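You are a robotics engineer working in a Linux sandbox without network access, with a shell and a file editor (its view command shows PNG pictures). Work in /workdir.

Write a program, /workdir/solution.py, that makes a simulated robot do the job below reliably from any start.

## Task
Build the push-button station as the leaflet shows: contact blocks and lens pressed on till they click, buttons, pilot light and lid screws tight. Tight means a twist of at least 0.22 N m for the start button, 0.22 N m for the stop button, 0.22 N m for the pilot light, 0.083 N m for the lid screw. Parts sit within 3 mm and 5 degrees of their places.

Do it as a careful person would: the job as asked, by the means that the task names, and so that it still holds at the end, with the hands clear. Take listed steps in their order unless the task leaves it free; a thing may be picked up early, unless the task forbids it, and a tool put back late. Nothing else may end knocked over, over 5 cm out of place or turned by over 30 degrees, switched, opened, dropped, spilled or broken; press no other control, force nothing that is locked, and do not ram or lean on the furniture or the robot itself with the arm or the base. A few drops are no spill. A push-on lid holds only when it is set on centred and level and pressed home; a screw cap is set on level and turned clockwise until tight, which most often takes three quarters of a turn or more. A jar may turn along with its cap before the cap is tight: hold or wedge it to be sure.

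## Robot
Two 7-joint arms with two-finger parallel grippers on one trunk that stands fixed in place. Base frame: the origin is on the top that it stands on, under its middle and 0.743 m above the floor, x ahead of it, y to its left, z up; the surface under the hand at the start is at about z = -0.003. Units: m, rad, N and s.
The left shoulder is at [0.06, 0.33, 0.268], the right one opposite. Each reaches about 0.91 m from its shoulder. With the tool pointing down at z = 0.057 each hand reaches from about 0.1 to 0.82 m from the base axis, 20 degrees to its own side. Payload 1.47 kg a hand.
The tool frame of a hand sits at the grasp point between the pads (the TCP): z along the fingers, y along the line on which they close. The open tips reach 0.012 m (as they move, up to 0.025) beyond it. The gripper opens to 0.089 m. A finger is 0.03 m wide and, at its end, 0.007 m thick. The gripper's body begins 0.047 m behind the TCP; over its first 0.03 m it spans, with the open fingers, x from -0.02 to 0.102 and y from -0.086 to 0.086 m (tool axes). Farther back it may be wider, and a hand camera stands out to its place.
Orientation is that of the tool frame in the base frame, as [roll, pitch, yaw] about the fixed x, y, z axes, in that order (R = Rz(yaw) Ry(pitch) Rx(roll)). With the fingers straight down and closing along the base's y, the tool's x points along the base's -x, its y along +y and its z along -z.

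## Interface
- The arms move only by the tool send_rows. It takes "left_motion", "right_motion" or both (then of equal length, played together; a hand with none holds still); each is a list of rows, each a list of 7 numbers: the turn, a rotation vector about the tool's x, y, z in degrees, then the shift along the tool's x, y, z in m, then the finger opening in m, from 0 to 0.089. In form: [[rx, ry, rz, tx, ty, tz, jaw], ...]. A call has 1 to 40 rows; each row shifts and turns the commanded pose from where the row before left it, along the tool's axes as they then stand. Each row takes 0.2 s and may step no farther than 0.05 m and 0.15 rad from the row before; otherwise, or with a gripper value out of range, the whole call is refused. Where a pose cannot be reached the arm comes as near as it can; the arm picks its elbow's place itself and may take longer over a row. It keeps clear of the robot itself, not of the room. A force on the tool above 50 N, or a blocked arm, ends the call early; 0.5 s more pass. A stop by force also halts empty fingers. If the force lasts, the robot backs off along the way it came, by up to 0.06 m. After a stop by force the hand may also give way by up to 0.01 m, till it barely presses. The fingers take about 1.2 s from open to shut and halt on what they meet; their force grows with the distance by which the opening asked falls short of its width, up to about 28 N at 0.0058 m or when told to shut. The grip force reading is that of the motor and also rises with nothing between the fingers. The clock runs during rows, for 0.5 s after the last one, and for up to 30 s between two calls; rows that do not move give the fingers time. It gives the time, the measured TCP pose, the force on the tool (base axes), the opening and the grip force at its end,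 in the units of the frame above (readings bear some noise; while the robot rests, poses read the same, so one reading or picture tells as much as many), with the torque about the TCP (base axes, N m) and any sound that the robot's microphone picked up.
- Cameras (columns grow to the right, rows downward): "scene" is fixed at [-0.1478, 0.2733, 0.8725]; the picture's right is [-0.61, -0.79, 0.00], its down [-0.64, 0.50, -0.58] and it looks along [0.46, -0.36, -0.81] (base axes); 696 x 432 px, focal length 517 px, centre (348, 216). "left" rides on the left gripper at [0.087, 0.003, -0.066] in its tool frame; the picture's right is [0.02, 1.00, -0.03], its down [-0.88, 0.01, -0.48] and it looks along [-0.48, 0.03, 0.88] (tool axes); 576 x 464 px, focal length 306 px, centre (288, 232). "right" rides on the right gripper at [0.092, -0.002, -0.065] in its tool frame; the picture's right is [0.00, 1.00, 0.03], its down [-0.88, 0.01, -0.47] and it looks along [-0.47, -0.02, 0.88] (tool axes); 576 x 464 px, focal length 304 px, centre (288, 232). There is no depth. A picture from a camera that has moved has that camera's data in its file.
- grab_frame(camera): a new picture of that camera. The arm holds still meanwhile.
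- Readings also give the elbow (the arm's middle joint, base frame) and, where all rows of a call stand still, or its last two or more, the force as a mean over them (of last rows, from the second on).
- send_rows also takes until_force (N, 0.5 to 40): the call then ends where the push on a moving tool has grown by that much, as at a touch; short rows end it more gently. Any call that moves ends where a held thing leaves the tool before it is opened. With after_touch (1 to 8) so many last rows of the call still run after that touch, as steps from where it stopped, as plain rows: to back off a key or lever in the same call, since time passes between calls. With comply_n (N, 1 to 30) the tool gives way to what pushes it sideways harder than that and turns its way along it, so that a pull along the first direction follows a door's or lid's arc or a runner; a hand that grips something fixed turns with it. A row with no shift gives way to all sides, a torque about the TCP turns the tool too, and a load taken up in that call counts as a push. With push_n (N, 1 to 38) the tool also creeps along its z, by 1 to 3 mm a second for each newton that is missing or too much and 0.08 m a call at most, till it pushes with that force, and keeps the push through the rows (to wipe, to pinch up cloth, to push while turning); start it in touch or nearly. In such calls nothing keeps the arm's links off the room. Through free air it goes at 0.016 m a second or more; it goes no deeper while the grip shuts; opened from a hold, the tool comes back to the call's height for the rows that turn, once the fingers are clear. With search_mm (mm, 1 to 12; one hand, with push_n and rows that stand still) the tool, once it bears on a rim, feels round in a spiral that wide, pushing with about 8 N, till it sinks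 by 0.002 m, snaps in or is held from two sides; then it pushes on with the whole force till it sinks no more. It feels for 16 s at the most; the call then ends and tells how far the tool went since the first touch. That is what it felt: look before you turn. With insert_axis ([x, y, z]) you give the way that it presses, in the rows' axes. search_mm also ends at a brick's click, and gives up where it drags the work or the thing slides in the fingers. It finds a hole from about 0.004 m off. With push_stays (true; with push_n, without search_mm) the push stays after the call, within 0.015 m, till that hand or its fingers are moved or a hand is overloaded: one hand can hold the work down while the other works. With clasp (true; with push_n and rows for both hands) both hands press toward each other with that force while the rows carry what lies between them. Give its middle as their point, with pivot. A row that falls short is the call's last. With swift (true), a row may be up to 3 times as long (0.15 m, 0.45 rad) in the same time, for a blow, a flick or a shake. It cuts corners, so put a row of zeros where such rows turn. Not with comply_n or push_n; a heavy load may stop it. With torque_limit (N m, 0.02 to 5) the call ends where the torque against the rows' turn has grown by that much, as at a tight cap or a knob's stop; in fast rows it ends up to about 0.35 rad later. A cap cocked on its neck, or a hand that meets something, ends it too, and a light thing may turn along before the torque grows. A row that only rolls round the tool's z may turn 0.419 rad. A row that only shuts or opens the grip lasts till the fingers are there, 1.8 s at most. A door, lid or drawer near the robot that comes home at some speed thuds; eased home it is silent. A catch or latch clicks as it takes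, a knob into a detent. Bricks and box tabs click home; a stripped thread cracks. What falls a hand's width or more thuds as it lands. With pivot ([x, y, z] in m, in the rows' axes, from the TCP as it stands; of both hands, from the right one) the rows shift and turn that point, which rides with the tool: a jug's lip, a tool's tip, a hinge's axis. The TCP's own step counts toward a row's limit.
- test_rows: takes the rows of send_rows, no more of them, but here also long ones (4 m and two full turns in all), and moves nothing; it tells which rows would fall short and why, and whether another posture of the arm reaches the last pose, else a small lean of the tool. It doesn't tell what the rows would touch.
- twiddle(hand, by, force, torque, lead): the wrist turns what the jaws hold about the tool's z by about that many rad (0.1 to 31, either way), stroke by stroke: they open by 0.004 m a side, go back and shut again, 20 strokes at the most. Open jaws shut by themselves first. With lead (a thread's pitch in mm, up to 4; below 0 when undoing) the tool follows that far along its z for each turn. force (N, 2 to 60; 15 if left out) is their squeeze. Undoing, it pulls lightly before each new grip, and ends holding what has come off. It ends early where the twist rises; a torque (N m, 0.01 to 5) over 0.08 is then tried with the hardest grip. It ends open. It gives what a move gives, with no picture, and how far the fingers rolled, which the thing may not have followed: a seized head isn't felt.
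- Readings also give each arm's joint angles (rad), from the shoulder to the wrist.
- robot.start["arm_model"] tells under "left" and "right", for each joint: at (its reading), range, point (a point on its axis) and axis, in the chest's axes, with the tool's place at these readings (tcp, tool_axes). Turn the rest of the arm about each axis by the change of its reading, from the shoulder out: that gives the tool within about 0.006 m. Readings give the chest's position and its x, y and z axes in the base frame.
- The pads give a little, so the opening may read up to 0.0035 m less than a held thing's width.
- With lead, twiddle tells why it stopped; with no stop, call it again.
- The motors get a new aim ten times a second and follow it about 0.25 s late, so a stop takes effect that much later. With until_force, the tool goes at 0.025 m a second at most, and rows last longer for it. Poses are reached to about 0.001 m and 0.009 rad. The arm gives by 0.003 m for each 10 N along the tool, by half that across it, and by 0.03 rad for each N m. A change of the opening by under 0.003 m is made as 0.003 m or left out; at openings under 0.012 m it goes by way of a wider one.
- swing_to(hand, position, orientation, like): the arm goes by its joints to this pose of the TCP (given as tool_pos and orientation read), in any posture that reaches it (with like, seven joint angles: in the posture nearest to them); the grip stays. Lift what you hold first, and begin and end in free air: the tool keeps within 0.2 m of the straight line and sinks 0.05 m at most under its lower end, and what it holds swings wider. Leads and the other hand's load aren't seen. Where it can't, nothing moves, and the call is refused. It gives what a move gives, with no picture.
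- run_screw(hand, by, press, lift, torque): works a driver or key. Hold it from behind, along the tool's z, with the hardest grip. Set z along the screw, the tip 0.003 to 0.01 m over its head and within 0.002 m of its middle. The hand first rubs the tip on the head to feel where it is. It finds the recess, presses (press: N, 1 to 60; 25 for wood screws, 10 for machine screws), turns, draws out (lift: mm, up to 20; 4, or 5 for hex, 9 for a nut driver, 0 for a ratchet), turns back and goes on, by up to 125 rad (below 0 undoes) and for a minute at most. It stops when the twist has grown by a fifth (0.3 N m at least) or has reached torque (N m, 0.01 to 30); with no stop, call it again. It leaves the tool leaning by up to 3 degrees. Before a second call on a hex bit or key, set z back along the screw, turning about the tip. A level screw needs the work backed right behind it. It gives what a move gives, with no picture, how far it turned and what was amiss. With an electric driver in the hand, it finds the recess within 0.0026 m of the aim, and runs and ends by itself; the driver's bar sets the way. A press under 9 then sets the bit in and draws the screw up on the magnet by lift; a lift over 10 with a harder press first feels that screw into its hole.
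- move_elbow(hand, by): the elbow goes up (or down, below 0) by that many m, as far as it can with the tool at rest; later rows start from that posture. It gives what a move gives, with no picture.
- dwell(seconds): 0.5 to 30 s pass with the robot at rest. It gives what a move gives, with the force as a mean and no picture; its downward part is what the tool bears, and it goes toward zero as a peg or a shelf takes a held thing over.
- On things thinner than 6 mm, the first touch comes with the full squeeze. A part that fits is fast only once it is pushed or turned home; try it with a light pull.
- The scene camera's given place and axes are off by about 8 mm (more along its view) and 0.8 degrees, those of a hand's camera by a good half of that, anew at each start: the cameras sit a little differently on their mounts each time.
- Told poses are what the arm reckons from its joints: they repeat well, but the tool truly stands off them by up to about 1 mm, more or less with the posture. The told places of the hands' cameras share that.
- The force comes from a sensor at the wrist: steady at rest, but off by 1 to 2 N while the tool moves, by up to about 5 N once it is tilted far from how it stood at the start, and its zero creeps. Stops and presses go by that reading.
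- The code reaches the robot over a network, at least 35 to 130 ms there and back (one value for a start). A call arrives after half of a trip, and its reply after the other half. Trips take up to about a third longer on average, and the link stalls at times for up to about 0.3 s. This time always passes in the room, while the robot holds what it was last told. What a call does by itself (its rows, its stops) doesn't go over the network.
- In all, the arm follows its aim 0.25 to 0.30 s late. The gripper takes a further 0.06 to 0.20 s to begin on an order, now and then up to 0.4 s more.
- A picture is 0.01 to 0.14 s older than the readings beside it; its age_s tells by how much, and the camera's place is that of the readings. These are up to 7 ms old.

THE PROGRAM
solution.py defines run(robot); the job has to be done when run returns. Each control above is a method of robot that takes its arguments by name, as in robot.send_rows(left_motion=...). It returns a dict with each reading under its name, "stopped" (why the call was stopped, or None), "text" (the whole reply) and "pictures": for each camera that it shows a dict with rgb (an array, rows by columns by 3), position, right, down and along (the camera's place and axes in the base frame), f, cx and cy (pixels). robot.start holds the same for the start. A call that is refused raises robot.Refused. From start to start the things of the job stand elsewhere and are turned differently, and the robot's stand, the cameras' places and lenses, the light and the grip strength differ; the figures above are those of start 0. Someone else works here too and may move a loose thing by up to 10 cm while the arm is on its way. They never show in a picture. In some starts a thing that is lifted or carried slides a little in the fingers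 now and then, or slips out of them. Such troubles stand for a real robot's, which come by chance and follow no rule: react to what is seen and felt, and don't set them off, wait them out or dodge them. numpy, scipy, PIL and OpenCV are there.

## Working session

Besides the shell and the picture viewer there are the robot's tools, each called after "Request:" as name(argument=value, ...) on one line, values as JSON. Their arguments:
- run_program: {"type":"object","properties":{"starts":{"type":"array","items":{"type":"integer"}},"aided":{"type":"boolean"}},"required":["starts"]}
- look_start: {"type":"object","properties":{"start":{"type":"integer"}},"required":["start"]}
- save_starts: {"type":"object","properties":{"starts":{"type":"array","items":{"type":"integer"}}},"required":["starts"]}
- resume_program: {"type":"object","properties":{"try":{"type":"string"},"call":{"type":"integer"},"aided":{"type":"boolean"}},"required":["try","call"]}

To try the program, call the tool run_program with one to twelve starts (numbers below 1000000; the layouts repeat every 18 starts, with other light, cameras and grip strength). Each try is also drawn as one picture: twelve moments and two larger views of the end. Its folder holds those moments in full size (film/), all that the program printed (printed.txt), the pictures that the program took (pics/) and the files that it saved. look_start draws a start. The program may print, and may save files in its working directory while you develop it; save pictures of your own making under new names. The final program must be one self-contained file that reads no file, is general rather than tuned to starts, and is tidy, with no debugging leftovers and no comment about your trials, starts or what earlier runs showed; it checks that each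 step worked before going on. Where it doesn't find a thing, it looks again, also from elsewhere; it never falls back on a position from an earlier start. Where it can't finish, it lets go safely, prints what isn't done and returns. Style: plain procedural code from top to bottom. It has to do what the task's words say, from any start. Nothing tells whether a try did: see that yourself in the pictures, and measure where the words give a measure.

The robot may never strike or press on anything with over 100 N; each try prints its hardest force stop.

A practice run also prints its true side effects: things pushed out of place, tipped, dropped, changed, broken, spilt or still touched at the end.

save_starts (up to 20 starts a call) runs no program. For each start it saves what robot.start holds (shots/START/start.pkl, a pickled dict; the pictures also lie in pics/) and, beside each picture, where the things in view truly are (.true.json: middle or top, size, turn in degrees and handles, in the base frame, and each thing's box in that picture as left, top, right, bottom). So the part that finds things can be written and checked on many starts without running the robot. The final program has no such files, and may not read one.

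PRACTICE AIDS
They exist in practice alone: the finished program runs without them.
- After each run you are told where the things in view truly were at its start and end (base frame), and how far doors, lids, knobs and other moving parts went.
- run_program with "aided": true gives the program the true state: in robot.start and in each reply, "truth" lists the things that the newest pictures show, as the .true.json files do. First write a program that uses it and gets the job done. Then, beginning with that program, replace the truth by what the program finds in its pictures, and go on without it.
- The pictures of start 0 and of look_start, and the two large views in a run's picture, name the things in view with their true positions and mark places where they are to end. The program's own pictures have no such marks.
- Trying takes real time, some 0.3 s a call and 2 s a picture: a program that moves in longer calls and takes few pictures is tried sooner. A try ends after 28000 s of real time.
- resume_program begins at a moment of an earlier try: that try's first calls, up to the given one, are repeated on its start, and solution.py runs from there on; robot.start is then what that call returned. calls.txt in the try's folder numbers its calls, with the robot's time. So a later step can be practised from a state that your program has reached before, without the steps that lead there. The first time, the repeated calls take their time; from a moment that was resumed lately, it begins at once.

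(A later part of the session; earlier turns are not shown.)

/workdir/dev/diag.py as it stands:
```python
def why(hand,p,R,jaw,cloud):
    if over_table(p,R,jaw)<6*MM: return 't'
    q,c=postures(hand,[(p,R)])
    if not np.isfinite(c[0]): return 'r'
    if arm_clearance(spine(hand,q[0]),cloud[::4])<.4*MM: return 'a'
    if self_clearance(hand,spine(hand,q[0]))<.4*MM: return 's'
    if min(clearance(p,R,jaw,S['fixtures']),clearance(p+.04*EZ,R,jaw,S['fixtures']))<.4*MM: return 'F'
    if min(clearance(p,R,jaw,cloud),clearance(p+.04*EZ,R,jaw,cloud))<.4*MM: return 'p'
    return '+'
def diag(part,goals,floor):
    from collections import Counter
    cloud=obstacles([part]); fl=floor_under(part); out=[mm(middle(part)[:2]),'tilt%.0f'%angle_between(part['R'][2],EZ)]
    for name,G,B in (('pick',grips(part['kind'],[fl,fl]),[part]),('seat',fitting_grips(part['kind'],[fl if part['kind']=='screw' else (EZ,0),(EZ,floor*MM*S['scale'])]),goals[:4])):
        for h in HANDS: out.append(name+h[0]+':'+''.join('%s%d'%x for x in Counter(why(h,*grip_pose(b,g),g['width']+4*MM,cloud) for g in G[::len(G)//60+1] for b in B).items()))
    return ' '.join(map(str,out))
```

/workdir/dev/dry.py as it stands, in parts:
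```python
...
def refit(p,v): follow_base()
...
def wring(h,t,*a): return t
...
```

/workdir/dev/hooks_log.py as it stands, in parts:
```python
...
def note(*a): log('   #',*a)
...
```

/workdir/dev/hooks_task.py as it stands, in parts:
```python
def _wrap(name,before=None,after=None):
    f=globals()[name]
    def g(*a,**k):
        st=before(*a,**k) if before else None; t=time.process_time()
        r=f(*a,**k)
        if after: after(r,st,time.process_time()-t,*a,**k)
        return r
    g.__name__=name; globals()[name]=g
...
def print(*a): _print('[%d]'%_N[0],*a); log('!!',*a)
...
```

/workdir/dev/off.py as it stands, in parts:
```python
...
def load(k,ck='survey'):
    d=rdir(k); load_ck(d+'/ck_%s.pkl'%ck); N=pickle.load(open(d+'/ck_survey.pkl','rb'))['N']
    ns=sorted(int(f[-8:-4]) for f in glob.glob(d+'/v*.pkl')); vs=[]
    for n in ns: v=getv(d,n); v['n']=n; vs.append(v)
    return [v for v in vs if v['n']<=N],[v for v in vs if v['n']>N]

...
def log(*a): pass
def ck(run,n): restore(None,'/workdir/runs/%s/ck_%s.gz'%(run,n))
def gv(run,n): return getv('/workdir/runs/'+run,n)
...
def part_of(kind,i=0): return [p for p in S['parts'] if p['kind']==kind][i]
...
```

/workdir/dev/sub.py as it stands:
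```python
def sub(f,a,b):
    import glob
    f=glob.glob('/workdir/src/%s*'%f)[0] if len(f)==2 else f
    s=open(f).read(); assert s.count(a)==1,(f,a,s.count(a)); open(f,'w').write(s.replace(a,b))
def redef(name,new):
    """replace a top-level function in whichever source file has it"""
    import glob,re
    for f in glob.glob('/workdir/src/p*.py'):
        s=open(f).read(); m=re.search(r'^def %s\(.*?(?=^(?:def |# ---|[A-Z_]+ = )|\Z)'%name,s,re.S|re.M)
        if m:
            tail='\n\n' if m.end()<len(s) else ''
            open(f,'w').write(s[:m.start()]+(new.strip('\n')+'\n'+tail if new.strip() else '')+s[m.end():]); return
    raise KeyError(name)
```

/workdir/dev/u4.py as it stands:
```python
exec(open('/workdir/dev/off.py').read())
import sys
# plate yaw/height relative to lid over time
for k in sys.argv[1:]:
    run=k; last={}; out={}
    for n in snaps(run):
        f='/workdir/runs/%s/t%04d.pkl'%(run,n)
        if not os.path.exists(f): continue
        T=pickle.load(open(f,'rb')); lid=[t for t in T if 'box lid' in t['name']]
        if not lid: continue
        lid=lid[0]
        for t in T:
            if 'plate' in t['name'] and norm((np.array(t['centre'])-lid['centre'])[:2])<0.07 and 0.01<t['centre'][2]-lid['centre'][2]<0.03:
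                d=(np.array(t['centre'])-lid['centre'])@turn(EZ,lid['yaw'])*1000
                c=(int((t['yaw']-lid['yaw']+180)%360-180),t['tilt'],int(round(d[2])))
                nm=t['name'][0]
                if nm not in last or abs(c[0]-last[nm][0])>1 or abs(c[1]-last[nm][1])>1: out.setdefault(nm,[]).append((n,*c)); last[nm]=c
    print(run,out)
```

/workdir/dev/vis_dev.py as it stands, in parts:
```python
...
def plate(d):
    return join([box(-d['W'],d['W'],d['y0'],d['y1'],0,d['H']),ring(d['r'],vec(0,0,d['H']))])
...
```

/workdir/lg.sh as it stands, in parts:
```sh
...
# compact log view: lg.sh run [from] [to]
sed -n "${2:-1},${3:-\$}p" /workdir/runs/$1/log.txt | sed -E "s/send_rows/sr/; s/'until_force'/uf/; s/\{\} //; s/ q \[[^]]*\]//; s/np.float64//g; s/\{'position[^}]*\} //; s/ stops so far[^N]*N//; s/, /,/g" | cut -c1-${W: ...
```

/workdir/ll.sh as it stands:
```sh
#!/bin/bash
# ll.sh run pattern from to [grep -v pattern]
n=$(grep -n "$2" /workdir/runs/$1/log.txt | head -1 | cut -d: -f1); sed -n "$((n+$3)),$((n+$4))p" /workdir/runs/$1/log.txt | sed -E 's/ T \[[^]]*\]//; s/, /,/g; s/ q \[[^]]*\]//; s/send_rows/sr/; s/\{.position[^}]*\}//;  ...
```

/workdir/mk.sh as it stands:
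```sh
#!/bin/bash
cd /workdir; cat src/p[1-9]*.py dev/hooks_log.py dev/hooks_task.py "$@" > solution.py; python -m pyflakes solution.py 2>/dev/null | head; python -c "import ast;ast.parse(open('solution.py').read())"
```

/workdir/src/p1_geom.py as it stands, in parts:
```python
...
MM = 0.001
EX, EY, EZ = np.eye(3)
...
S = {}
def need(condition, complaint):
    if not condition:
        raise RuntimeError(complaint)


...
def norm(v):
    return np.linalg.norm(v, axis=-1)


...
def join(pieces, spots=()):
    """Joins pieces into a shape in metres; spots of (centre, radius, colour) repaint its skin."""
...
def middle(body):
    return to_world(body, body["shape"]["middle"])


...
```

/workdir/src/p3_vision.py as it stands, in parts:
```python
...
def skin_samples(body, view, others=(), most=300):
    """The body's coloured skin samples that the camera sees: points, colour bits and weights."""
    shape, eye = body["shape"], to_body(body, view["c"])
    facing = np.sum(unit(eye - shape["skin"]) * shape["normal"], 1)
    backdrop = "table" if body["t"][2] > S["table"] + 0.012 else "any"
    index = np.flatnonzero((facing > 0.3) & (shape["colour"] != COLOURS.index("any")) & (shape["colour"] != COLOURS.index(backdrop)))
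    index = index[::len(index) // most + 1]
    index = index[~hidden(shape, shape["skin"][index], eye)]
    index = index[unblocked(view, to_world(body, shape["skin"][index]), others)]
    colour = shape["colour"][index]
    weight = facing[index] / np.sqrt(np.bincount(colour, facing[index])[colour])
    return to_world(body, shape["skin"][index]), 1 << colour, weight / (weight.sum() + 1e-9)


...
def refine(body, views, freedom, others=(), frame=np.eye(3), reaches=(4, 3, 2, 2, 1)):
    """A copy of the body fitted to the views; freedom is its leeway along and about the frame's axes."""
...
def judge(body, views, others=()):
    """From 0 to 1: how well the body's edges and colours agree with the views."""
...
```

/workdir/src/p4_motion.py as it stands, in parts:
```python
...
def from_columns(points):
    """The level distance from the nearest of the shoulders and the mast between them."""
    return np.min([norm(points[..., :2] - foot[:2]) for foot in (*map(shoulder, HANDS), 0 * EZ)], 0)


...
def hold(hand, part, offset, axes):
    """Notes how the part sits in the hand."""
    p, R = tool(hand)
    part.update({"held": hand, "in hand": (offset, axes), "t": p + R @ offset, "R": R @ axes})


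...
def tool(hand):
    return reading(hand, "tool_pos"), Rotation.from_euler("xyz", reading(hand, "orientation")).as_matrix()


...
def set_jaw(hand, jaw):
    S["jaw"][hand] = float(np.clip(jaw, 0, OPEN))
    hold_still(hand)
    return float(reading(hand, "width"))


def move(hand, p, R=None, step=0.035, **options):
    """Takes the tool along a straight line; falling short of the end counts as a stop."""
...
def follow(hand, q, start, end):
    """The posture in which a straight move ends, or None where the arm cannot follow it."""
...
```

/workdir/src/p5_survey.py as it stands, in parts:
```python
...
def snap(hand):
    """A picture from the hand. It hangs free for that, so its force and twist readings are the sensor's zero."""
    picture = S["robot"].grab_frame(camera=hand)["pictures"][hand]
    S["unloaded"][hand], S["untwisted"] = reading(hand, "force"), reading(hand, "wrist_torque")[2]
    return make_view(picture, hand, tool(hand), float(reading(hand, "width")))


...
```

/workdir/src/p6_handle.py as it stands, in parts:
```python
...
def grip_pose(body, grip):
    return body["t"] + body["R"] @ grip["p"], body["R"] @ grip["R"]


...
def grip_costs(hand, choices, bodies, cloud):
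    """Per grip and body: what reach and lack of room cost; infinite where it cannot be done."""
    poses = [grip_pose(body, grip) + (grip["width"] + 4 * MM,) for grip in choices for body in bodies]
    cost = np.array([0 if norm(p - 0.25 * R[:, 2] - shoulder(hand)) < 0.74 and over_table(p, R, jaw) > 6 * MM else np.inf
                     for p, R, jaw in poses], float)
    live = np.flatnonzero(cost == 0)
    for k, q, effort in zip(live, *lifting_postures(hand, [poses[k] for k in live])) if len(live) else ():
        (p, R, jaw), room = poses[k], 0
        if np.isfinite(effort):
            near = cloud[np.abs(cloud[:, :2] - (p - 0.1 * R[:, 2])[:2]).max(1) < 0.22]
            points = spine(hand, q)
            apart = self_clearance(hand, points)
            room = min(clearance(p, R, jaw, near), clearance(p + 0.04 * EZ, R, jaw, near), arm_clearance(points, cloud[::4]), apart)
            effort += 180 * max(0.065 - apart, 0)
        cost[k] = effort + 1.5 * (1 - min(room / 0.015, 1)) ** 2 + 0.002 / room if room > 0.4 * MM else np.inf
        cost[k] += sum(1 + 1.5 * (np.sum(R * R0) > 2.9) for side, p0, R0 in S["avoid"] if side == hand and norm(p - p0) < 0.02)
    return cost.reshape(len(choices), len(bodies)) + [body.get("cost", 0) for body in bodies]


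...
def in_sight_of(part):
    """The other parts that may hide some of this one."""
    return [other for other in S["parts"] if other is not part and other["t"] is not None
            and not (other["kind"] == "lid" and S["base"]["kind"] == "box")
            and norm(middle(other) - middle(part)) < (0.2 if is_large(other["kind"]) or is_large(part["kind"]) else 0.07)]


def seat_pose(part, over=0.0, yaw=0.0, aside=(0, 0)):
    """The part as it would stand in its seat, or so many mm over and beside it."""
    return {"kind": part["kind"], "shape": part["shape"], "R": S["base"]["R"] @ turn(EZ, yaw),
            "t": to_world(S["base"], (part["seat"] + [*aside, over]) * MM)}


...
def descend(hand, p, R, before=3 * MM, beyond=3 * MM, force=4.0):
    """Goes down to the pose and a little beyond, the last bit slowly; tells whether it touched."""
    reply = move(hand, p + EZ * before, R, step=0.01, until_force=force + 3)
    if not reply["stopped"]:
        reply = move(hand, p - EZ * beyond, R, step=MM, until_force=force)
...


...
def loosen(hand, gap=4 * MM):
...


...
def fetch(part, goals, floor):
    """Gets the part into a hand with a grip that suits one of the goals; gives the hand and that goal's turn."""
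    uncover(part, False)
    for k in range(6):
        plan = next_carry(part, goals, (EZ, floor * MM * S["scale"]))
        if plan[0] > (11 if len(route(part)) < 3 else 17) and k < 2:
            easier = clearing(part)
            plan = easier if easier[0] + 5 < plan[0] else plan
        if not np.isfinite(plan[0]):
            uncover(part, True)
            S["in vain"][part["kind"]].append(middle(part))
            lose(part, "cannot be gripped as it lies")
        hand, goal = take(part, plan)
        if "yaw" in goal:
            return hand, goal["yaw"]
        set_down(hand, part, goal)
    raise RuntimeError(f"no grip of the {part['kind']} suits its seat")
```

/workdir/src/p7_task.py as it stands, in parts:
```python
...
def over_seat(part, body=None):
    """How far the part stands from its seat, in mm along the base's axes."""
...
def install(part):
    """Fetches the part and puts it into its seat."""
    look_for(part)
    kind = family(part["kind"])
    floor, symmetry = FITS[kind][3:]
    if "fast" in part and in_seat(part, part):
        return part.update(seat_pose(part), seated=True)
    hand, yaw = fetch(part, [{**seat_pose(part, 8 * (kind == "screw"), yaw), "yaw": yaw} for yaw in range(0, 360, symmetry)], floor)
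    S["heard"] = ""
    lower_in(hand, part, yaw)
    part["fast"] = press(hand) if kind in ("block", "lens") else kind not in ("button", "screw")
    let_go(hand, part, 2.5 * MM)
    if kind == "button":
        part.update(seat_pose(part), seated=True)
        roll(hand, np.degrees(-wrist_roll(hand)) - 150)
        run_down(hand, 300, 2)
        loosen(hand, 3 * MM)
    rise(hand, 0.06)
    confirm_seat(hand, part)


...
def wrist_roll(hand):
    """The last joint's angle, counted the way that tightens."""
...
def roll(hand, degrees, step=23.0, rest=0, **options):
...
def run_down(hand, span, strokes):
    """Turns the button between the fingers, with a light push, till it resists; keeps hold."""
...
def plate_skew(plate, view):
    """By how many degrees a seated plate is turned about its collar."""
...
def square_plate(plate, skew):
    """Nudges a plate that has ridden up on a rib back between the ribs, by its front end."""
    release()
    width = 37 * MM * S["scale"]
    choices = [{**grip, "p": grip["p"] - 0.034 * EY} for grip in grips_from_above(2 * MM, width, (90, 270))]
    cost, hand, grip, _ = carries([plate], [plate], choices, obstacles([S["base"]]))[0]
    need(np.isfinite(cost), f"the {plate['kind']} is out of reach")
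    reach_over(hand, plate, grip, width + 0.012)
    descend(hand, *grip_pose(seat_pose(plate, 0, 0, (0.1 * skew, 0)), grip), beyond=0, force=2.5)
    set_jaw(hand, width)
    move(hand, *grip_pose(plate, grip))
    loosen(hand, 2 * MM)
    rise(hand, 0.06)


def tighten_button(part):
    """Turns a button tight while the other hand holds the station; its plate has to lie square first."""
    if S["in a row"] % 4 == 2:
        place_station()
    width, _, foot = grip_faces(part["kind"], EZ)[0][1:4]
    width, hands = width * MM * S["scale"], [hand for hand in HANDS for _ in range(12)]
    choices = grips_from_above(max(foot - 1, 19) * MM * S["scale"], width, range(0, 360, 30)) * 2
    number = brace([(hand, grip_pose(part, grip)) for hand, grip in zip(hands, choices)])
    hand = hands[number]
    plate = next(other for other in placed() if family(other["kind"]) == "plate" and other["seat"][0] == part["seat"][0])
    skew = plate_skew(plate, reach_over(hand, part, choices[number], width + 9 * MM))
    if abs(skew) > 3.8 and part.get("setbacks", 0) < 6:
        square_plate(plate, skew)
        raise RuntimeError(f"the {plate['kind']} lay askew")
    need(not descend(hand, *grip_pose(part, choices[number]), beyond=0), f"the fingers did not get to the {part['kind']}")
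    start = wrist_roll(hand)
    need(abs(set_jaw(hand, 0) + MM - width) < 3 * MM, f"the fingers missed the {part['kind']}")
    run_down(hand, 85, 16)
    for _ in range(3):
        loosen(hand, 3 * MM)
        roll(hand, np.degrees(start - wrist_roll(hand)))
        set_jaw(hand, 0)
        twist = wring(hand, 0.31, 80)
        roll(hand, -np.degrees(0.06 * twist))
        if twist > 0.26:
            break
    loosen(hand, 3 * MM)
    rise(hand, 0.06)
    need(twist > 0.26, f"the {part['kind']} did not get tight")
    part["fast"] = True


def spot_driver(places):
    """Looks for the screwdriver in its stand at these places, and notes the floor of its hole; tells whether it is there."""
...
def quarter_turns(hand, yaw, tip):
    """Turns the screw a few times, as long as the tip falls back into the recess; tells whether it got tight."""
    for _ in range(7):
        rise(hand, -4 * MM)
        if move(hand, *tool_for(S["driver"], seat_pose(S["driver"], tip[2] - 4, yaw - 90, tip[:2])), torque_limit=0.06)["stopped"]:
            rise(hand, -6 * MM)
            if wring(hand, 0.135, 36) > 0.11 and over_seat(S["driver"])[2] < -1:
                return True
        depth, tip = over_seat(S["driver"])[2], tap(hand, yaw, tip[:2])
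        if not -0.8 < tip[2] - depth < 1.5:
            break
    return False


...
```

View /workdir/v/a.png

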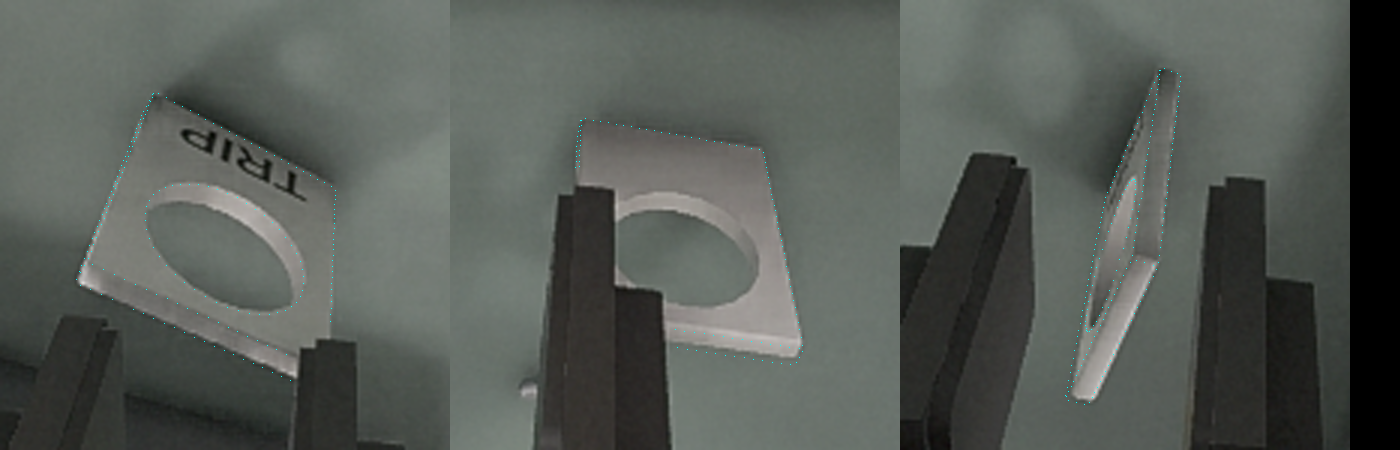

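```bash
cd /workdir && cat > /tmp/e.py <<'E'
exec(open('dev/sub.py').read())
sub('p3','S["table"] + 0.012 else "any"','S["table"] + 0.038 else "any"')
sub('p7','        run_down(hand, 300, 2)\n','        turn_button(hand, 300, 1)\n')
redef('run_down','''def turn_button(hand, span, strokes, torque=0.08):
    """Turns the button between the fingers, with a light push, till it resists with the torque; keeps hold."""
    place, start = tool(hand)[0], wrist_roll(hand)
    for stroke in range(strokes):
        if stroke:
            loosen(hand, 3 * MM)
            roll(hand, np.degrees(start - wrist_roll(hand)))
        set_jaw(hand, 0)
        move(hand, place - 3 * MM * EZ)
        stopped = roll(hand, span, 12, torque_limit=torque)["stopped"]
        place[2] = tool(hand)[0][2]
        move(hand, place)
        if stopped:
            break
''')
sub('p7','''    descend(hand, *grip_pose(seat_pose(plate, 0, 0, (0.1 * skew, 0)), grip), beyond=0, force=2.5)
''','''    aside = np.sign(skew) * max(0.55 * abs(skew) - 4.5, 0.1 * abs(skew))
    descend(hand, *grip_pose(seat_pose(plate, 0, 0, (aside, 0)), grip), beyond=0, force=2.5)
''')
sub('p7','''    """Turns a button tight while the other hand holds the station; its plate has to lie square first."""''','''    """Turns a button tight while the other hand holds the station. Its plate has to lie square before and after."""''')
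sub('p7','''    if abs(skew) > 3.8 and part.get("setbacks", 0) < 6:
        square_plate(plate, skew)
''','''    askew = abs(skew) > min(3.3 + 0.3 * part.get("setbacks", 0), 4.9)
    if askew and not part.get("run down"):
        square_plate(plate, skew)
''')
sub('p7','''    start = wrist_roll(hand)
    need(abs(set_jaw(hand, 0) + MM - width) < 3 * MM, f"the fingers missed the {part['kind']}")
    run_down(hand, 85, 16)
''','''    start, part["run down"] = wrist_roll(hand), not askew
    if askew:
        roll(hand, 85)
        turn_button(hand, -85, 10, 1.0)
        raise RuntimeError(f"the {plate['kind']} was clamped askew")
    need(abs(set_jaw(hand, 0) + MM - width) < 3 * MM, f"the fingers missed the {part['kind']}")
    turn_button(hand, 85, 20)
''')
sub('p7','''    need(twist > 0.26, f"the {part['kind']} did not get tight")
''','''    need(twist > 0.26, f"the {part['kind']} did not get tight")
    view = snap(hand)
    refit(S["base"], [view])
    need(abs(plate_skew(plate, view)) < 4.9, f"the {plate['kind']} turned along")
''')
E
python3 /tmp/e.py; grep -n "run_down" -r src dev | head; cat >> dev/hooks_task.py <<'E'
def _sk(r,st,t,p,v):
    y=[(x['yaw']-b['yaw']+180)%360-180 for x in _TR for b in _TR if p['kind'].split()[0]+' legend' in x['name'] and 'box lid' in b['name']]
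    note('skew',p['kind'],round(float(r),1),'true',y)
_wrap('plate_skew',after=_sk)
E
cat > /tmp/a.py <<'E'
exec(open('dev/off.py').read())
import re
for k in (53,54,55,61,62,63,68,69):
    run='052_start%d'%k; L=open('runs/%s/log.txt'%run).read().split('\n'); out=[]
    for i,l in enumerate(L):
        if l.startswith('== tighten_button') and len(out)<4:
            n0=int(L[i-1].split()[1]); kind=' '.join(l.split()[2:4])
            j=next((j for j in range(i,len(L)) if '# brace' in L[j] or '!!' in L[j]))
            if '!!' in L[j]: continue
            n=next(int(m.split()[0]) for m in L[j:] if ' snap ' in m)
            ck(run,n0); v=gv(run,n); refit(S['base'],[v]); pl=part_of({'start':'green','stop':'red','pilot':'white'}[kind.split()[0]]+' plate')
            T=pickle.load(open('runs/%s/t%04d.pkl'%(run,n),'rb'))
            y=[(x['yaw']-b['yaw']+180)%360-180 for x in T for b in T if pl['kind'].split()[0]+' legend' in x['name'] and 'box lid' in b['name']]
            s=plate_skew(pl,v); out.append((kind[:4],round(float(s),1),y,round(float(judge(refine(seat_pose(pl,0,s),[v],(MM,MM,MM,.02,.02,.02),in_sight_of(pl)),[v],in_sight_of(pl))),2)))
    print(k,out)
E
export OMP_NUM_THREADS=1 OPENBLAS_NUM_THREADS=1; python3 /tmp/a.py | sed 's/np.float64//g'; python3 dev/u4.py 052_start{53,54,55,61,63,68,69} | cut -c1-200
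```

```text
53 [('star', 0.4, [0.0], 0.71), ('pilo', 1.7, [0.0], 0.45), ('stop', 0.6, [0.0], 0.65)]
54 [('star', -0.1, [0.0], 0.59), ('pilo', 0.1, [0.0], 0.68), ('stop', 0.1, [0.0], 0.46)]
55 [('star', 0.2, [0.0], 0.64), ('pilo', -0.4, [1.0], 0.6), ('stop', 0.3, [0.0], 0.5)]
61 [('star', 0.1, [0.0], 0.58), ('pilo', -0.7, [0.0], 0.66), ('stop', 0.1, [0.0], 0.56)]
62 [('star', -0.8, [-1.0], 0.55), ('pilo', 3.0, [2.0], 0.65), ('stop', -16.3, [-17.0], 0.34), ('stop', -15.5, [-15.0], 0.32)]
63 [('star', -0.2, [0.0], 0.54), ('pilo', -0.4, [0.0], 0.62), ('stop', 0.5, [1.0], 0.55)]
68 [('star', -0.2, [1.0], 0.43), ('pilo', 1.3, [1.0], 0.77), ('stop', -0.8, [-1.0], 0.51)]
69 [('star', -2.0, [1.0], 0.56), ('pilo', 0.4, [0.0], 0.54), ('stop', -0.5, [0.0], 0.7)]
052_start53 {'g': [(581, 0, 0, 18)], 'r': [(617, 0, 0, 18)], 'w': [(639, 0, 0, 18)]}
052_start54 {'g': [(477, 0, 0, 17)], 'r': [(498, 0, 0, 17)], 'w': [(522, 0, 0, 17)]}
052_start55 {'g': [(659, 0, 0, 19)], 'r': [(689, 0, 0, 19)], 'w': [(742, 0, 0, 19)]}
052_start61 {'g': [(533, -41, 4, 21), (610, 0, 0, 19)], 'r': [(628, 0, 0, 19)], 'w': [(649, -1, 0, 19)]}
052_start63 {'g': [(564, 0, 0, 18)], 'r': [(582, 0, 0, 18)], 'w': [(618, 0, 0, 18)]}
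052_start68 {'g': [(655, 0, 0, 19), (1045, 2, 0, 19)], 'r': [(730, 0, 0, 19)], 'w': [(771, -1, 0, 19), (934, 1, 0, 19), (982, -1, 0, 19)]}
052_start69 {'g': [(557, 1, 0, 18), (1293, 0, 6, 22), (1305, 0, 0, 18)], 'r': [(578, 0, 0, 18), (1293, 0, 6, 17), (1305, 0, 0, 18)], 'w': [(617, 0, 0, 18), (1293, 0, 6, 12), (1305, 0, 0, 18)]}
```

```bash
cd /workdir && W=150 ./ll.sh 052_start69 "^1293 " -34 30 "NOTHING" | grep -v "# over"; cat runs/052_start69/printed.txt | tail -8; tail -25 runs/052_start69/log.txt | grep "#" | cut -c1-200
```

```text
1265 sr r 1 [221.8,-21.0,220.8] F [-0.2,0.2,-0.6] w 0.0288 g 27.8
1266 sr r 17 {uf2.5} [221.7,-20.6,214.8] F [-0.4,0.4,0.6] w 0.0288 g 28.1 @11 TOUCH
1267 sr r 1 [221.9,-20.8,220.7] F [-0.4,-0.1,-0.5] w 0.0288 g 28.3
1268 sr r 1 [218.6,-20.8,220.1] F [-0.2,0.1,-0.6] w 0.0288 g 28.4
1269 sr r 17 {uf2.5} [219.0,-19.5,212.8] F [-0.4,0.8,0.5] w 0.0288 g 28.1 @13 TOUCH
1270 sr r 1 [219.5,-19.2,212.7] F [-1.0,-0.2,8.0] w 0.0288 g 27.5
1271 sr r 13 {'torque_limit': 0.06} [216.0,-18.9,211.7] F [-1.2,0.2,5.5] w 0.0288 g 27.7
1272 sr r 1 [215.8,-19.7,220.6] F [-0.1,0.6,-0.7] w 0.0288 g 28.0
1273 sr r 13 [218.3,-19.6,220.6] F [0.1,-0.2,-0.4] w 0.0288 g 28.3
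1274 sr r 17 {uf2.5} [218.2,-19.3,212.2] F [-0.5,0.3,-0.8] w 0.0288 g 27.2 @13 TOUCH
1275 sr r 1 [218.7,-19.3,211.9] F [-1.4,-1.2,5.6] w 0.0288 g 28.3
1276 sr r 13 {'torque_limit': 0.06} [218.4,-19.3,211.9] F [-0.6,-0.3,0.6] w 0.0288 g 28.0 @3 the torque grew by the amount asked; the commanded pose i
1277 sr r 1 [218.9,-18.4,211.7] F [-1.9,-3.0,12.5] w 0.0288 g 27.6
1278 sr r 4 [218.5,-17.9,211.7] F [-1.7,-2.6,12.2] w 0.0288 g 27.9
1279 sr r 4 [218.6,-18.1,211.7] F [-2.7,-1.9,11.7] w 0.0288 g 27.5
1280 sr r 4 [219.2,-18.0,211.7] F [-2.1,-1.2,11.6] w 0.0288 g 28.7
1281 sr r 4 [218.8,-17.9,211.6] F [-1.8,-2.6,11.9] w 0.0288 g 28.0
1282 sr r 4 [218.8,-17.6,211.7] F [-2.1,-2.5,12.1] w 0.0288 g 27.9
1283 sr r 4 [218.8,-17.9,211.7] F [-2.4,-2.2,11.4] w 0.0288 g 28.2
1284 sr r 4 [219.2,-17.8,211.5] F [-1.8,-1.5,11.3] w 0.0288 g 27.6
1285 sr r 4 [218.5,-17.9,211.4] F [-1.6,-1.6,11.4] w 0.0288 g 27.9
1286 sr r 4 [218.9,-17.9,211.4] F [-1.7,-1.6,11.3] w 0.0288 g 28.6
1287 sr r 4 [218.6,-17.9,211.4] F [-2.3,-1.9,11.9] w 0.0288 g 28.1
1288 sr r 4 [219.0,-17.8,211.4] F [-1.7,-1.6,11.5] w 0.0288 g 27.5
1289 sr r 4 [218.6,-17.8,211.4] F [-2.4,-2.1,11.3] w 0.0288 g 27.3
   # wring 0.16
1290 sr r 2 [217.9,-18.6,234.2] F [-0.7,2.5,-5.8] w 0.0288 g 27.6
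1291 sr r 1 [229.0,-18.8,245.7] F [-0.4,0.1,-0.7] w 0.0288 g 27.9
1292 swing_to r 0  [361.1,-347.1,281.2] F [-0.3,0.7,-0.4] w 0.0288 g 28.1
1293 snap right 4222
   # inhand driver [-0.1,0.1,0.1] [0.0,-0.3,-0.0] 0.71
1294 sr r 2 [361.6,-346.4,241.2] F [-0.8,0.1,-0.5] w 0.0288 g 27.7
1295 sr r 22 {uf6} [361.2,-346.4,158.9] F [-1.5,0.1,0.9] w 0.0288 g 28.2 @22 TOUCH
1296 sr r 1 [361.4,-346.4,159.0] F [-0.6,-0.2,0.3] w 0.054 g 0.0
1297 sr r 6 [360.8,-346.4,240.7] F [-0.3,0.3,-0.1] w 0.054 g 0.0
1298 sr r 1 [360.6,-346.3,245.8] F [-0.2,-0.1,0.1] w 0.054 g 0.1
1299 swing_to r 0  [137.6,-763.0,347.9] F [-0.3,0.3,0.1] w 0.054 g 0.1
1300 sr l 1 [258.4,169.1,60.0] F [-0.5,-0.3,-0.3] w 0.0756 g 0.1
1301 sr l 3 [258.1,168.6,120.2] F [-0.3,-0.6,-0.4] w 0.0756 g 0.0
1302 swing_to l 0  [374.1,457.6,219.6] F [-0.5,-0.7,-0.6] w 0.0756 g 0.1
1303 swing_to l 0  [134.9,763.7,348.6] F [-0.8,-0.9,-0.1] w 0.0756 g 0.0
1304 swing_to r 0  [451.6,-350.2,238.2] F [-0.1,0.2,0.5] w 0.054 g 0.0
1305 snap right 4279
1306 swing_to r 0  [324.5,-266.4,238.3] F [-0.3,-0.2,-0.3] w 0.054 g 0.1
1307 snap right 4280
1308 sr r 1 [324.2,-266.5,245.6] F [-0.5,0.3,0.0] w 0.054 g 0.1
1309 swing_to r 0  [426.3,-407.5,245.9] F [-0.4,0.1,0.3] w 0.054 g 0.0
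1310 sr r 1 [425.8,-406.8,237.9] F [-0.4,0.1,0.4] w 0.054 g 0.0
1311 snap right 4283
CHECKPOINT 1311
== install lens cpu 249
   # plancpu 11.2
   # take lens 7.15 right [154.3,-247.2,3.4] grip [0.2,0.9,30.3] w 24.0 lean 31 31 to [364.0,-46.0,-4.1]
1312 sr r 1 [425.8,-406.9,246.0] F [-0.5,-0.1,0.0] w 0.054 g 0.0
1313 swing_to r 0  [251.7,-210.4,245.6] F [-0.3,0.4,0.2] w 0.054 g 0.1
1314 sr r 6 [154.5,-246.8,91.1] F [0.0,-0.1,0.7] w 0.054 g 0.1
1315 sr r 1 [154.5,-246.9,91.1] F [-0.1,0.0,0.5] w 0.036 g 0.1
1316 snap right 4303
   # refit lens [0.1,0.1,0.0] -0.0 0.8
1317 sr r 1 {uf7} [154.8,-246.5,71.2] F [-0.4,0.5,0.4] w 0.036 g 0.0
[970] Setback: the screwdriver slid in the fingers
[1355] The station is built.
   # inhand lens [0.1, 0.1, 0.1] [-0.0, 0.2, 0.0] 0.57
   # refit box [0.3, 0.3, 0.0] -0.6 0.73
   # over lens [0.0, -0.0, 1.8] 
   # over lens [-0.8, 0.1, 0.4] seen
   # sits lens True 1 0.84
   # TRUE [('button box b', [246.0, 68.0, 23.0], 83.0, 0)]
```

```bash
cd /workdir && for r in runs/052_start{53,54,55,61,62,63,68,69} runs/047_start{39,41,42,46,49}; do n=$(grep -n "== tighten_screws" $r/log.txt | head -1 | cut -d: -f1); tail -n +$n $r/log.txt | grep -v "# over" | grep -B1 -A1 "# wring" | sed -E 's/ q \[[^]]*\]//; s/, /,/g; s/ [0-9.]+\/[0-9]+ send_rows//; s/\{\}//; s/ w .*//' | tr '\n' ' ' | sed 's/--/\n/g' | cut -c1-230; echo; done
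```

```text
1229 r 4  [356.9,185.1,231.1] F [-0.5,-1.7,8.6] T [-0.32,0.03,0.15]    # wring 0.14 1230 r 2  [355.2,183.0,252.0] F [-1.3,-1.8,-5.9] T [-0.3,0.01,0.06] 
 1354 r 4  [226.3,49.3,227.5] F [-0.9,-1.6,10.9] T [-0.29,0.13,0.15]    # wring 0.14 1355 r 2  [225.7,47.5,251.7] F [-0.2,-0.2,-1.0] T [-0.02,-0.03,0.02] 

1014 r 4  [303.4,60.5,218.7] F [-0.8,0.0,9.8] T [-0.16,0.24,0.11]    # wring 0.13 1015 r 2  [302.9,59.1,242.9] F [0.4,0.1,-0.8] T [-0.01,0.04,-0.01] 
 1130 r 4  [307.7,-115.7,218.2] F [-0.1,-0.9,11.0] T [-0.17,0.12,0.11]    # wring 0.11 1131 r 1  [306.7,-116.7,227.6] F [0.3,0.4,-0.4] T [-0.09,0.03,-0.01] 
 1158 r 4  [308.6,-116.2,218.4] F [-0.8,-1.1,11.9] T [-0.29,0.17,0.13]    # wring 0.15 1159 r 2  [307.4,-118.3,242.0] F [0.1,0.2,-0.3] T [-0.04,-0.01,-0.01] 

1267 r 4  [343.9,131.5,233.6] F [-1.1,-1.9,10.1] T [-0.29,0.1,0.13]    # wring 0.14 1268 r 2  [342.7,131.2,257.7] F [-0.6,0.1,-0.3] T [-0.01,-0.11,0.0] 
 1446 r 4  [337.3,-60.7,234.6] F [-1.3,-2.9,12.3] T [-0.43,0.09,0.13]    # wring 0.14 1447 r 2  [335.8,-61.1,258.5] F [-0.4,0.0,-0.3] T [-0.01,-0.07,-0.02] 

1186 r 4  [291.5,160.6,230.2] F [-0.1,-0.5,8.0] T [-0.32,0.29,0.15]    # wring 0.14 1187 r 2  [290.8,160.0,254.2] F [0.9,0.5,-2.0] T [-0.08,0.15,0.01] 
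 1309 r 4  [246.4,-23.0,230.2] F [0.3,-1.7,10.2] T [-0.29,0.18,0.14]    # wring 0.14 1310 r 2  [245.1,-24.5,255.1] F [0.6,0.0,-2.2] T [-0.02,0.11,0.0] 

1533 r 4  [328.1,77.9,237.4] F [0.6,-2.0,10.8] T [-0.5,0.49,0.11]    # wring 0.14 1534 r 2  [328.1,77.3,261.3] F [1.7,0.4,-1.0] T [-0.07,0.25,-0.03] 
 1736 r 4  [317.5,-116.3,234.6] F [1.1,-0.9,11.1] T [-0.42,0.51,0.12]    # wring 0.14 1737 r 2  [316.0,-117.0,258.4] F [2.2,0.7,-1.5] T [-0.11,0.31,-0.01] 

1169 r 4  [290.1,83.4,224.2] F [-3.4,-0.8,13.1] T [-0.35,-0.1,0.13]    # wring 0.15 1170 r 2  [289.4,81.4,247.9] F [-2.2,1.3,1.2] T [-0.15,-0.3,-0.02] 
 1347 r 4  [260.2,-96.1,223.8] F [-1.4,1.7,11.8] T [-0.19,-0.31,0.12]    # wring 0.14 1348 r 2  [258.6,-97.6,247.9] F [-1.8,1.6,1.1] T [-0.2,-0.26,-0.01] 

1327 r 4  [308.1,60.3,220.9] F [-2.0,-1.9,11.3] T [-0.4,0.2,0.16]    # wring 0.15 1328 r 2  [307.8,59.8,244.8] F [-0.4,0.3,-1.0] T [-0.01,-0.07,0.01] 
 1479 r 4  [276.4,-120.5,220.6] F [-0.6,-2.4,10.9] T [-0.38,-0.01,0.16]    # wring 0.15 1480 r 2  [274.5,-121.2,245.1] F [-0.5,-0.1,-1.6] T [0.04,-0.05,0.02] 

1141 r 4  [237.4,161.8,217.1] F [-0.8,-1.3,9.7] T [-0.19,0.05,0.13]    # wring 0.15 1142 r 2  [237.4,160.7,240.5] F [-0.4,0.3,-0.4] T [-0.03,-0.05,-0.02] 
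 1289 r 4  [218.6,-17.8,211.4] F [-2.4,-2.1,11.3] T [-0.31,0.27,0.16]    # wring 0.16 1290 r 2  [217.9,-18.6,234.2] F [-0.7,2.5,-5.8] T [0.38,-0.03,0.04] 

1185 r 4  [294.7,76.5,218.5] F [-0.4,-3.5,10.1] T [-0.25,0.28,0.15]    # wring 0.14 1186 r 2  [294.3,74.9,242.5] F [0.7,-1.0,-0.8] T [0.12,0.12,0.01] 
 1315 r 4  [298.7,-104.8,213.6] F [-0.5,-1.6,10.6] T [-0.14,0.31,0.15]    # wring 0.14 1316 r 2  [297.7,-105.0,238.3] F [0.8,-0.7,-0.8] T [0.09,0.14,0.0] 

1220 r 4  [345.7,33.3,211.5] F [-0.5,-0.9,9.6] T [-0.33,0.08,0.09]    # wring 0.12 1221 r 2  [344.9,31.5,235.9] F [0.2,0.8,-1.0] T [-0.1,-0.02,-0.01] 
 1335 r 4  [301.2,-128.8,211.6] F [-1.1,-0.1,11.5] T [-0.35,0.15,0.1]    # wring 0.11 1336 r 1  [299.5,-130.1,221.7] F [-0.1,1.0,-0.5] T [-0.12,-0.09,-0.02] 
 1351 r 4  [300.3,-129.4,211.5] F [-0.9,-0.2,11.3] T [-0.34,0.07,0.12]    # wring 0.14 1352 r 2  [298.9,-131.0,235.7] F [0.1,0.9,-0.8] T [-0.13,-0.06,-0.01] 

1279 r 4  [348.5,85.5,213.3] F [0.2,-1.2,9.7] T [-0.26,0.03,0.12]    # wring 0.12 1280 r 2  [347.1,85.0,237.2] F [0.2,0.2,-0.9] T [-0.05,0.02,0.0] 
 1448 r 4  [349.5,-85.7,213.1] F [-0.3,-1.8,10.9] T [-0.39,0.07,0.11]    # wring 0.11 1449 r 1  [347.8,-86.7,222.2] F [-0.2,-0.1,-0.1] T [0.0,-0.04,0.01] 
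 1470 r 4  [348.0,-83.6,213.0] F [-1.1,-0.8,9.1] T [-0.12,0.18,0.14]    # wring 0.14 1471 r 2  [347.2,-84.9,237.5] F [0.0,0.3,-0.3] T [-0.06,-0.02,0.0] 

1189 r 4  [362.8,65.3,221.4] F [0.8,-3.3,10.7] T [-0.5,0.29,0.14]    # wring 0.14 1190 r 2  [361.8,64.8,245.6] F [1.3,-0.2,-1.2] T [0.03,0.14,0.01] 
 1334 r 4  [361.3,-120.0,221.3] F [0.5,-2.5,9.9] T [-0.48,0.21,0.15]    # wring 0.14 1335 r 2  [359.7,-120.2,245.3] F [0.8,0.3,-1.4] T [-0.02,0.08,0.0] 

1141 r 4  [300.7,122.5,223.4] F [-1.7,-1.1,8.9] T [-0.2,-0.02,0.12]    # wring 0.14 1142 r 2  [299.7,121.6,247.1] F [-0.8,-0.2,-0.9] T [-0.01,-0.13,-0.03] 
 1305 r 4  [275.6,-61.1,223.1] F [-1.0,-2.9,10.8] T [-0.5,-0.04,0.09]    # wring 0.14 1306 r 2  [273.8,-62.0,247.6] F [-0.5,-0.4,-1.0] T [0.02,-0.07,-0.05] 
```

```bash
cd /workdir && cat > /tmp/e.py <<'E'
exec(open('dev/sub.py').read())
sub('p7','''            if wring(hand, 0.135, 36) > 0.11 and over_seat(S["driver"])[2] < -1:
''','''            twist = wring(hand, 0.135, 36)
            roll(hand, -3)
            if twist > 0.115 and over_seat(S["driver"])[2] < -1:
''')
sub('p6','''            effort += 180 * max(0.065 - apart, 0)
''','''            effort += 180 * max(0.065 - apart, 0) + 150 * max(0.128 - from_columns(p), 0)
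''')
sub('p6','''            plan = easier if easier[0] + 5 < plan[0] else plan
''','''            plan = easier if easier[0] + 5 < plan[0] and norm(middle(easier[3]) - middle(part)) > 0.03 * k else plan
''')
E
python3 /tmp/e.py; cat dry.sh; grep -n "text" dev/dry.py | head
```

```text
#!/bin/bash
cd /workdir; export OMP_NUM_THREADS=1 OPENBLAS_NUM_THREADS=1
python dev/dry.py "$1" $3 > dev/a.out 2>&1 & python dev/dry.py "$2" $3 > dev/b.out 2>&1; wait; cat dev/a.out dev/b.out | grep -v '^ *$'| uniq | sed -E 's/ (block|grommet|plate|button)/_\1/g; s/green_block/Gb/g; s/red_block/Rb/g; s/white_block/Wb/g; s/blue_block/Bb/g; s/\.0,/,/g;s/\.0\]/]/g'| cut -c1-520
```

```bash
cd /workdir && cat dev/dry.py | cut -c1-220
```

```text
exec(open('/workdir/dev/off.py').read())
exec(open('/workdir/dev/diag.py').read())
o=[]
def frames():
    f=sys._getframe(1); out=[]
    while f: out.append(f); f=f.f_back
    return out
def ctx(): 
    fs=frames(); k=[f.f_locals['part']['kind'] for f in fs if f.f_code.co_name in('install','tighten_button','pick','set_down')]
    return '/'.join(f.f_code.co_name for f in fs if f.f_code.co_filename[:2] in('p5','p6','p7') and f.f_code.co_name not in('attempt','see_to','build','run','<listcomp>','<genexpr>','take'))+':'+''.join(k[:1])
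class Fake:
    class Refused(Exception): pass
    def __init__(s):
        s.q={h:reading(h,'joint angles') for h in HANDS}; s.pose={h:tool(h) for h in HANDS}; s.w={h:OPEN for h in HANDS}; s.n=0
        for h in HANDS: s.q[h]=inverse(h,s.pose[h][0][None],s.pose[h][1][None],s.q[h][None],5)[0][0]
    def reply(s,stopped=None):
        r={'stopped':stopped,'heard':'snap'}; s.n+=1
        for h in HANDS: r.update({h+'_tool_pos':s.pose[h][0],h+'_orientation':Rotation.from_matrix(s.pose[h][1]).as_euler('xyz'),h+'_force':[0,0,0],h+'_wrist_torque':[0,0,0],h+'_width':s.w[h],h+'_joint angles':s.q[h]})
        d=norm(spine('left',s.q['left'])[:13,None]-spine('right',s.q['right'])[:13]).min()
        if d<0.15: warn('near%.0f'%(d*1000))
        return r
    def send_rows(s,left_motion=None,right_motion=None,**k):
        h='left' if left_motion else 'right'; p,R=s.pose[h]; rows=left_motion or right_motion; last=(p,R); worst=0
        for i,row in enumerate(rows):
            p=p+R@row[3:6]; R=R@spin(np.radians(row[:3]))
            if i==len(rows)-1 or norm(p-last[0])>0.06 or norm(rotvec(R.T@last[1]))>0.5:
                q,m=inverse(h,p[None],R[None],s.q[h][None],5); s.q[h]=q[0]; last=(p,R); worst=max(worst,m[0])
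        if worst>2*MM: warn('miss%.0f%s'%(worst*1000,s.q[h].round(1).tolist()))
        s.pose[h]=p,R
        if row[6]>0: s.w[h]=row[6]
        elif sys._getframe(4).f_code.co_name=='set_jaw':
            for f in frames():
                if f.f_code.co_name=='take_hold': s.w[h]=0.057*S['scale']; break
                if f.f_code.co_name=='grasp': s.w[h]=f.f_locals['grip']['width']-MM; break
                if 'width' in f.f_locals: s.w[h]=f.f_locals['width']-MM; break
        return s.reply('tq' if 'torque_limit' in k else None)
    def swing_to(s,hand,position,like,orientation):
        s.q[hand]=np.array(like); s.pose[hand]=np.array(position),Rotation.from_euler('xyz',orientation).as_matrix(); return s.reply()
    def run_screw(s,hand,**k):
        s.pose[hand]=s.pose[hand][0]-0.008*EZ,s.pose[hand][1]; return s.reply('grown')
def warn(w):
    c=ctx()
    if not any(x.endswith(c) and x[:4]==w[:4] for x in o[-3:]): o.append(w+'@'+c)
def snap(h): return {}
def refit(p,v): follow_base()
def fit_in_hand(*a): pass
def carve(v): pass
def plate_skew(*a): return 0
def wring(h,t,*a): return t
def confirm_seat(hand,part):
    part.update(seat_pose(part),seated=True)
    if part['kind']=='lid':
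        n=sum(v is not None for v in [view_from(hand,middle(part),0.2,(0,14,-10,28),range(f,f+90,20)) for f in (0,120,240)])
        if n<2: o.append('lidviews%d'%n)
        S['base'].update(kind='box',shape=S['shapes']['box'])
def spot_driver(places):
    t=pickle.load(open('/workdir/dev/st/drivers.pkl','rb'))[K]; foot=vec(*t['t'][:2],S['table'])
    n=sum(v is not None for v in [view_from(nearest_hand(foot),foot+0.15*EZ,0.22,(-28,-14,0),range(f,f+90,20)) for f in (0,120,240)])
    if n<2: o.append('driverviews%d'%n)
    S['stand']=t['t']; S['driver'].update(t); map_fixtures(); return True
def survey(): pass
_take=take
def take(part,plan):
    N[0]+=1
    if plan[0]>9 or part['kind'] in('base','screw'): o.append('%s:%.1f%s'%(part['kind'],plan[0],(plan[1] or '-')[0]))
    if not np.isfinite(plan[0]) and 'seat' in part:
        kind=family(part['kind']); floor,sym=FITS[kind][3:]; o.append(diag(part,[seat_pose(part,8*(kind=='screw'),y) for y in range(0,360,max(sym,90))],floor))
    if part is S['base'] and plan[3]: o.append('->(%.0f,%.0f,%.0f)'%(*plan[3]['t'][:2]*1000,heading(plan[3]['R'][:,0])))
    return _take(part,plan)
_cl=clearing
def clearing(p):
    t=time.time(); r=_cl(p); o.append('[clear %s %.1f %.0fs]'%(p['kind'],r[0],time.time()-t)); return r
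_sw=swing
def swing(h,q,pose=None,splits=3):
    if splits==3:
        f=sys._getframe(2).f_locals
        if f.get('room',1)<0.01 or f.get('height',0)>0.3 and f['p'][2]<0.25 and f['start'][0][2]<0.25: H[0]+=1
    return _sw(h,q,pose,splits)
_fly=fly
def fly(hand,p,R):
    if _fly(hand,p,R): return True
    cloud,start,q0=obstacles(coarse=True),tool(hand),reading(hand,'joint angles'); q1=postures(hand,[(p,R)])[0][0]; w=[]
    for height in (0.09,0.15,0.25,0.39):
        a,b=raised(hand,start,q0,S['table']+height),raised(hand,(p,R),q1,S['table']+height); qa,qb=follow(hand,q0,start,a),follow(hand,q1,(p,R),b)
        if qb is None: w.append('qb'); continue
        x='qa,'*(qa is None); qa=q0 if qa is None else qa
        path=np.linspace(qa,qb,20); P,A=forward(hand,path)[:2]; sp=[spine(hand,q) for q in path]
        pc=[path_clearance(hand,[u],[v],cloud) for u,v in zip(P,A)]; ac=[arm_clearance(u,cloud) for u in sp]; sc=[self_clearance(hand,u)+.015 for u in sp]
        for n,c in (('p',pc),('a',ac),('s',sc),('z',P[:,2]-S['table']-.04)):
            if min(c)<0.005: x+='%s%.0f@%d,'%(n,min(c)*1000,np.argmin(c))
        w.append(x+'up,'*(not is_clear(hand,start,a,cloud))+'down'*(not is_clear(hand,b,(p,R),cloud)))
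    o.append('\n   FLY %s %s lean%.0f -> %s lean%.0f %s %s\n  '%(hand,mm(start[0]),angle_between(start[1][:,2],-EZ),mm(p),angle_between(R[:,2],-EZ),' | '.join(w),ctx()))
    S['flyargs']=(hand,p,R); checkpoint_to('/workdir/dev/st/fly_%d'%K)
    if sys._getframe(1).f_code.co_name=='park':
        S['robot'].q[hand]=q1; S['robot'].pose[hand]=(p,R); S['last']=S['robot'].reply(); return True
    return False
_br=brace
def brace(*a):
    old=S['brace']; r=_br(*a)
    o.append('keep' if old is S['brace'] else 'B%s%.0f'%(S['brace']['hand'][0],angle_between(S['brace']['R'][:,2],-EZ))); return r
_tap=tap
def tap(h,y,a): _tap(h,y,a); return vec(0,0,3 if a[1]==-2.7 else 0.5)
_see=see_to
def see_to(action,parts,*a):
    if action is tighten_button and len(sys.argv)<3 and len(parts)>1: checkpoint_to('/workdir/dev/st/btn_%d'%K)
    _see(action,parts,*a)
_p=print
class Stop(Exception): pass
def print(*a):
    if a[0]=='Setback:':
        import traceback; e=a[1]
        o.append('\n   !'+str(e)+' '+'/'.join(f.name for f in traceback.extract_tb(e.__traceback__)[1:-1])+'\n  '); SB[0]+=1; checkpoint_to('/workdir/dev/st/fail_%d_%d'%(K,SB[0]))
        if SB[0]>=3 or 'held' in str(e): raise Stop
    else: o.append(' '.join(map(str,a)))
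def checkpoint_to(path):
    d=os.getcwd(); os.chdir(os.path.dirname(path)); checkpoint(os.path.basename(path)); os.chdir(d)
def prepare(k):
    global K,N,SB,H
    K=k; layout(k); S.update(unloaded={h:np.zeros(3) for h in HANDS},brace=None,heard='',avoid=[],shaken=False); S['handles']=[pickle.load(open('/workdir/dev/st/drivers.pkl','rb'))[k]['t']]; S['robot']=Fake(); N=[0]; SB=
    o[:]=['(%.0f,%.0f,%.0f)'%(*b['t'][:2]*1000,heading(b['R'][:,0]))]; S['last']=S['robot'].reply(); park(other_hand(S['working'])); del o[1:]
if __name__=='__main__' and len(sys.argv)>1:
  for k in eval(sys.argv[1]):
    prepare(k); t=time.time()
    if len(sys.argv)>2:
        restore(None,'/workdir/dev/st/ck_btn_%d.gz'%k); S['robot']=Fake(); S['steps']=[s for s in S['steps'] if s[0]['seat'][2]>40 and 'plate' not in s[0]['kind']]; b=S['base']; o.append('(%.0f,%.0f,%.0f)'%(*b['t'][:2]*1
    S['in a row']=0
    try: build(); park(S['working'])
    except (Stop,RuntimeError) as e: o.append('STOP')
    _p(k,'%.0fs'%(time.time()-t),'takes',N[0],'calls',S['robot'].n,'high',H[0],*o,flush=True)
```

```bash
cd /workdir && sed -i "s/r={'stopped':stopped,'heard':'snap'}/r={'stopped':stopped,'heard':'snap','text':''}/" dev/dry.py && timeout 570 ./dry.sh "[1,4,11]" "[17,14,8]"
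```

```text
1 116s takes 35 calls 743 high 4 (314,86,-81) base:1.3l ->(320,40,-91) [clear Gb 3.3 9s] Rb:9.7l [clear white_grommet 6.5 10s] stop_button:9.3l Br25 Bl25 keep screw:7.1r screw:5.9r screw:3.5l screw:5.8r Bl45 keep keep
4 118s takes 32 calls 730 high 5 (285,-188,9) base:3.4l ->(230,-120,-91) Gb:10.0l [clear Rb 4.7 10s] Bb:10.2l base:1.3l ->(240,-20,-101) Br25 Bl25 Bl45 screw:3.8r screw:3.6l Bl53 keep keep
11 145s takes 36 calls 731 high 1 (443,-396,122) base:9.6r ->(160,-90,-128) [clear Gb 1.2 16s] Gb:9.7r Rb:10.3r [clear Wb 1.2 12s] Wb:9.2r [clear Bb 1.6 6s] [clear Bb 1.2 6s] Bb:12.8r base:3.0r ->(220,-80,-98) lid:10.0r Bl53 keep keep screw:6.4r screw:7.3r screw:2.5r Bl53 keep keep
17 146s takes 35 calls 736 high 1 (410,94,-23) base:2.1l ->(330,80,-103) Gb:9.6r [clear white_grommet 5.3 9s] green_plate:9.0l [clear stop_button 0.9 15s] Br12 Bl25 Bl45 screw:3.7l [clear screw 5.0 4s] screw:5.0l screw:4.4l screw:2.0l Bl53 keep keep
14 181s takes 37 calls 757 high 11 (282,-101,-81) Gb:9.9r Rb:10.3l [clear Rb 5.5 7s] 
   FLY left [283.5, -87.4, 107.8] lean0 -> [18.1, 214.4, 89.2] lean31 p-4@7,a-1@11,s-78@11, | p-4@8,s-75@13, | p-4@12,s-39@15, | s-41@15,down pick/fetch/install:Rb
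   !the left arm did not get through install/fetch/take/take/pick/travel
   [clear Rb 6.8 8s] [clear Bb 2.4 9s] base:1.1l ->(280,-20,-91) white_plate:10.3r Br25 Bl25 Bl35 screw:3.7l screw:8.6l screw:4.2r Bl53 keep keep
8 132s takes 36 calls 770 high 0 (313,-190,-76) base:4.4l ->(240,130,-96) Gb:9.5l [clear Gb 1.3 11s] [clear Wb 3.8 8s] base:0.7r ->(300,0,-96) Br25 Bl25 keep screw:6.7r screw:3.0l screw:4.2r Bl53 keep keep
```

```bash
cd /workdir && ./mk.sh dev/full.py && python3 -c "import ast;ast.parse(open('solution.py').read())" && cat dev/full.py && cp -r src old/src_c15b && df -h /workdir | tail -1
```

```text
_LIM.update(set=16,time=8000)
/dev/vda        252G   16G   66G  20% /
```

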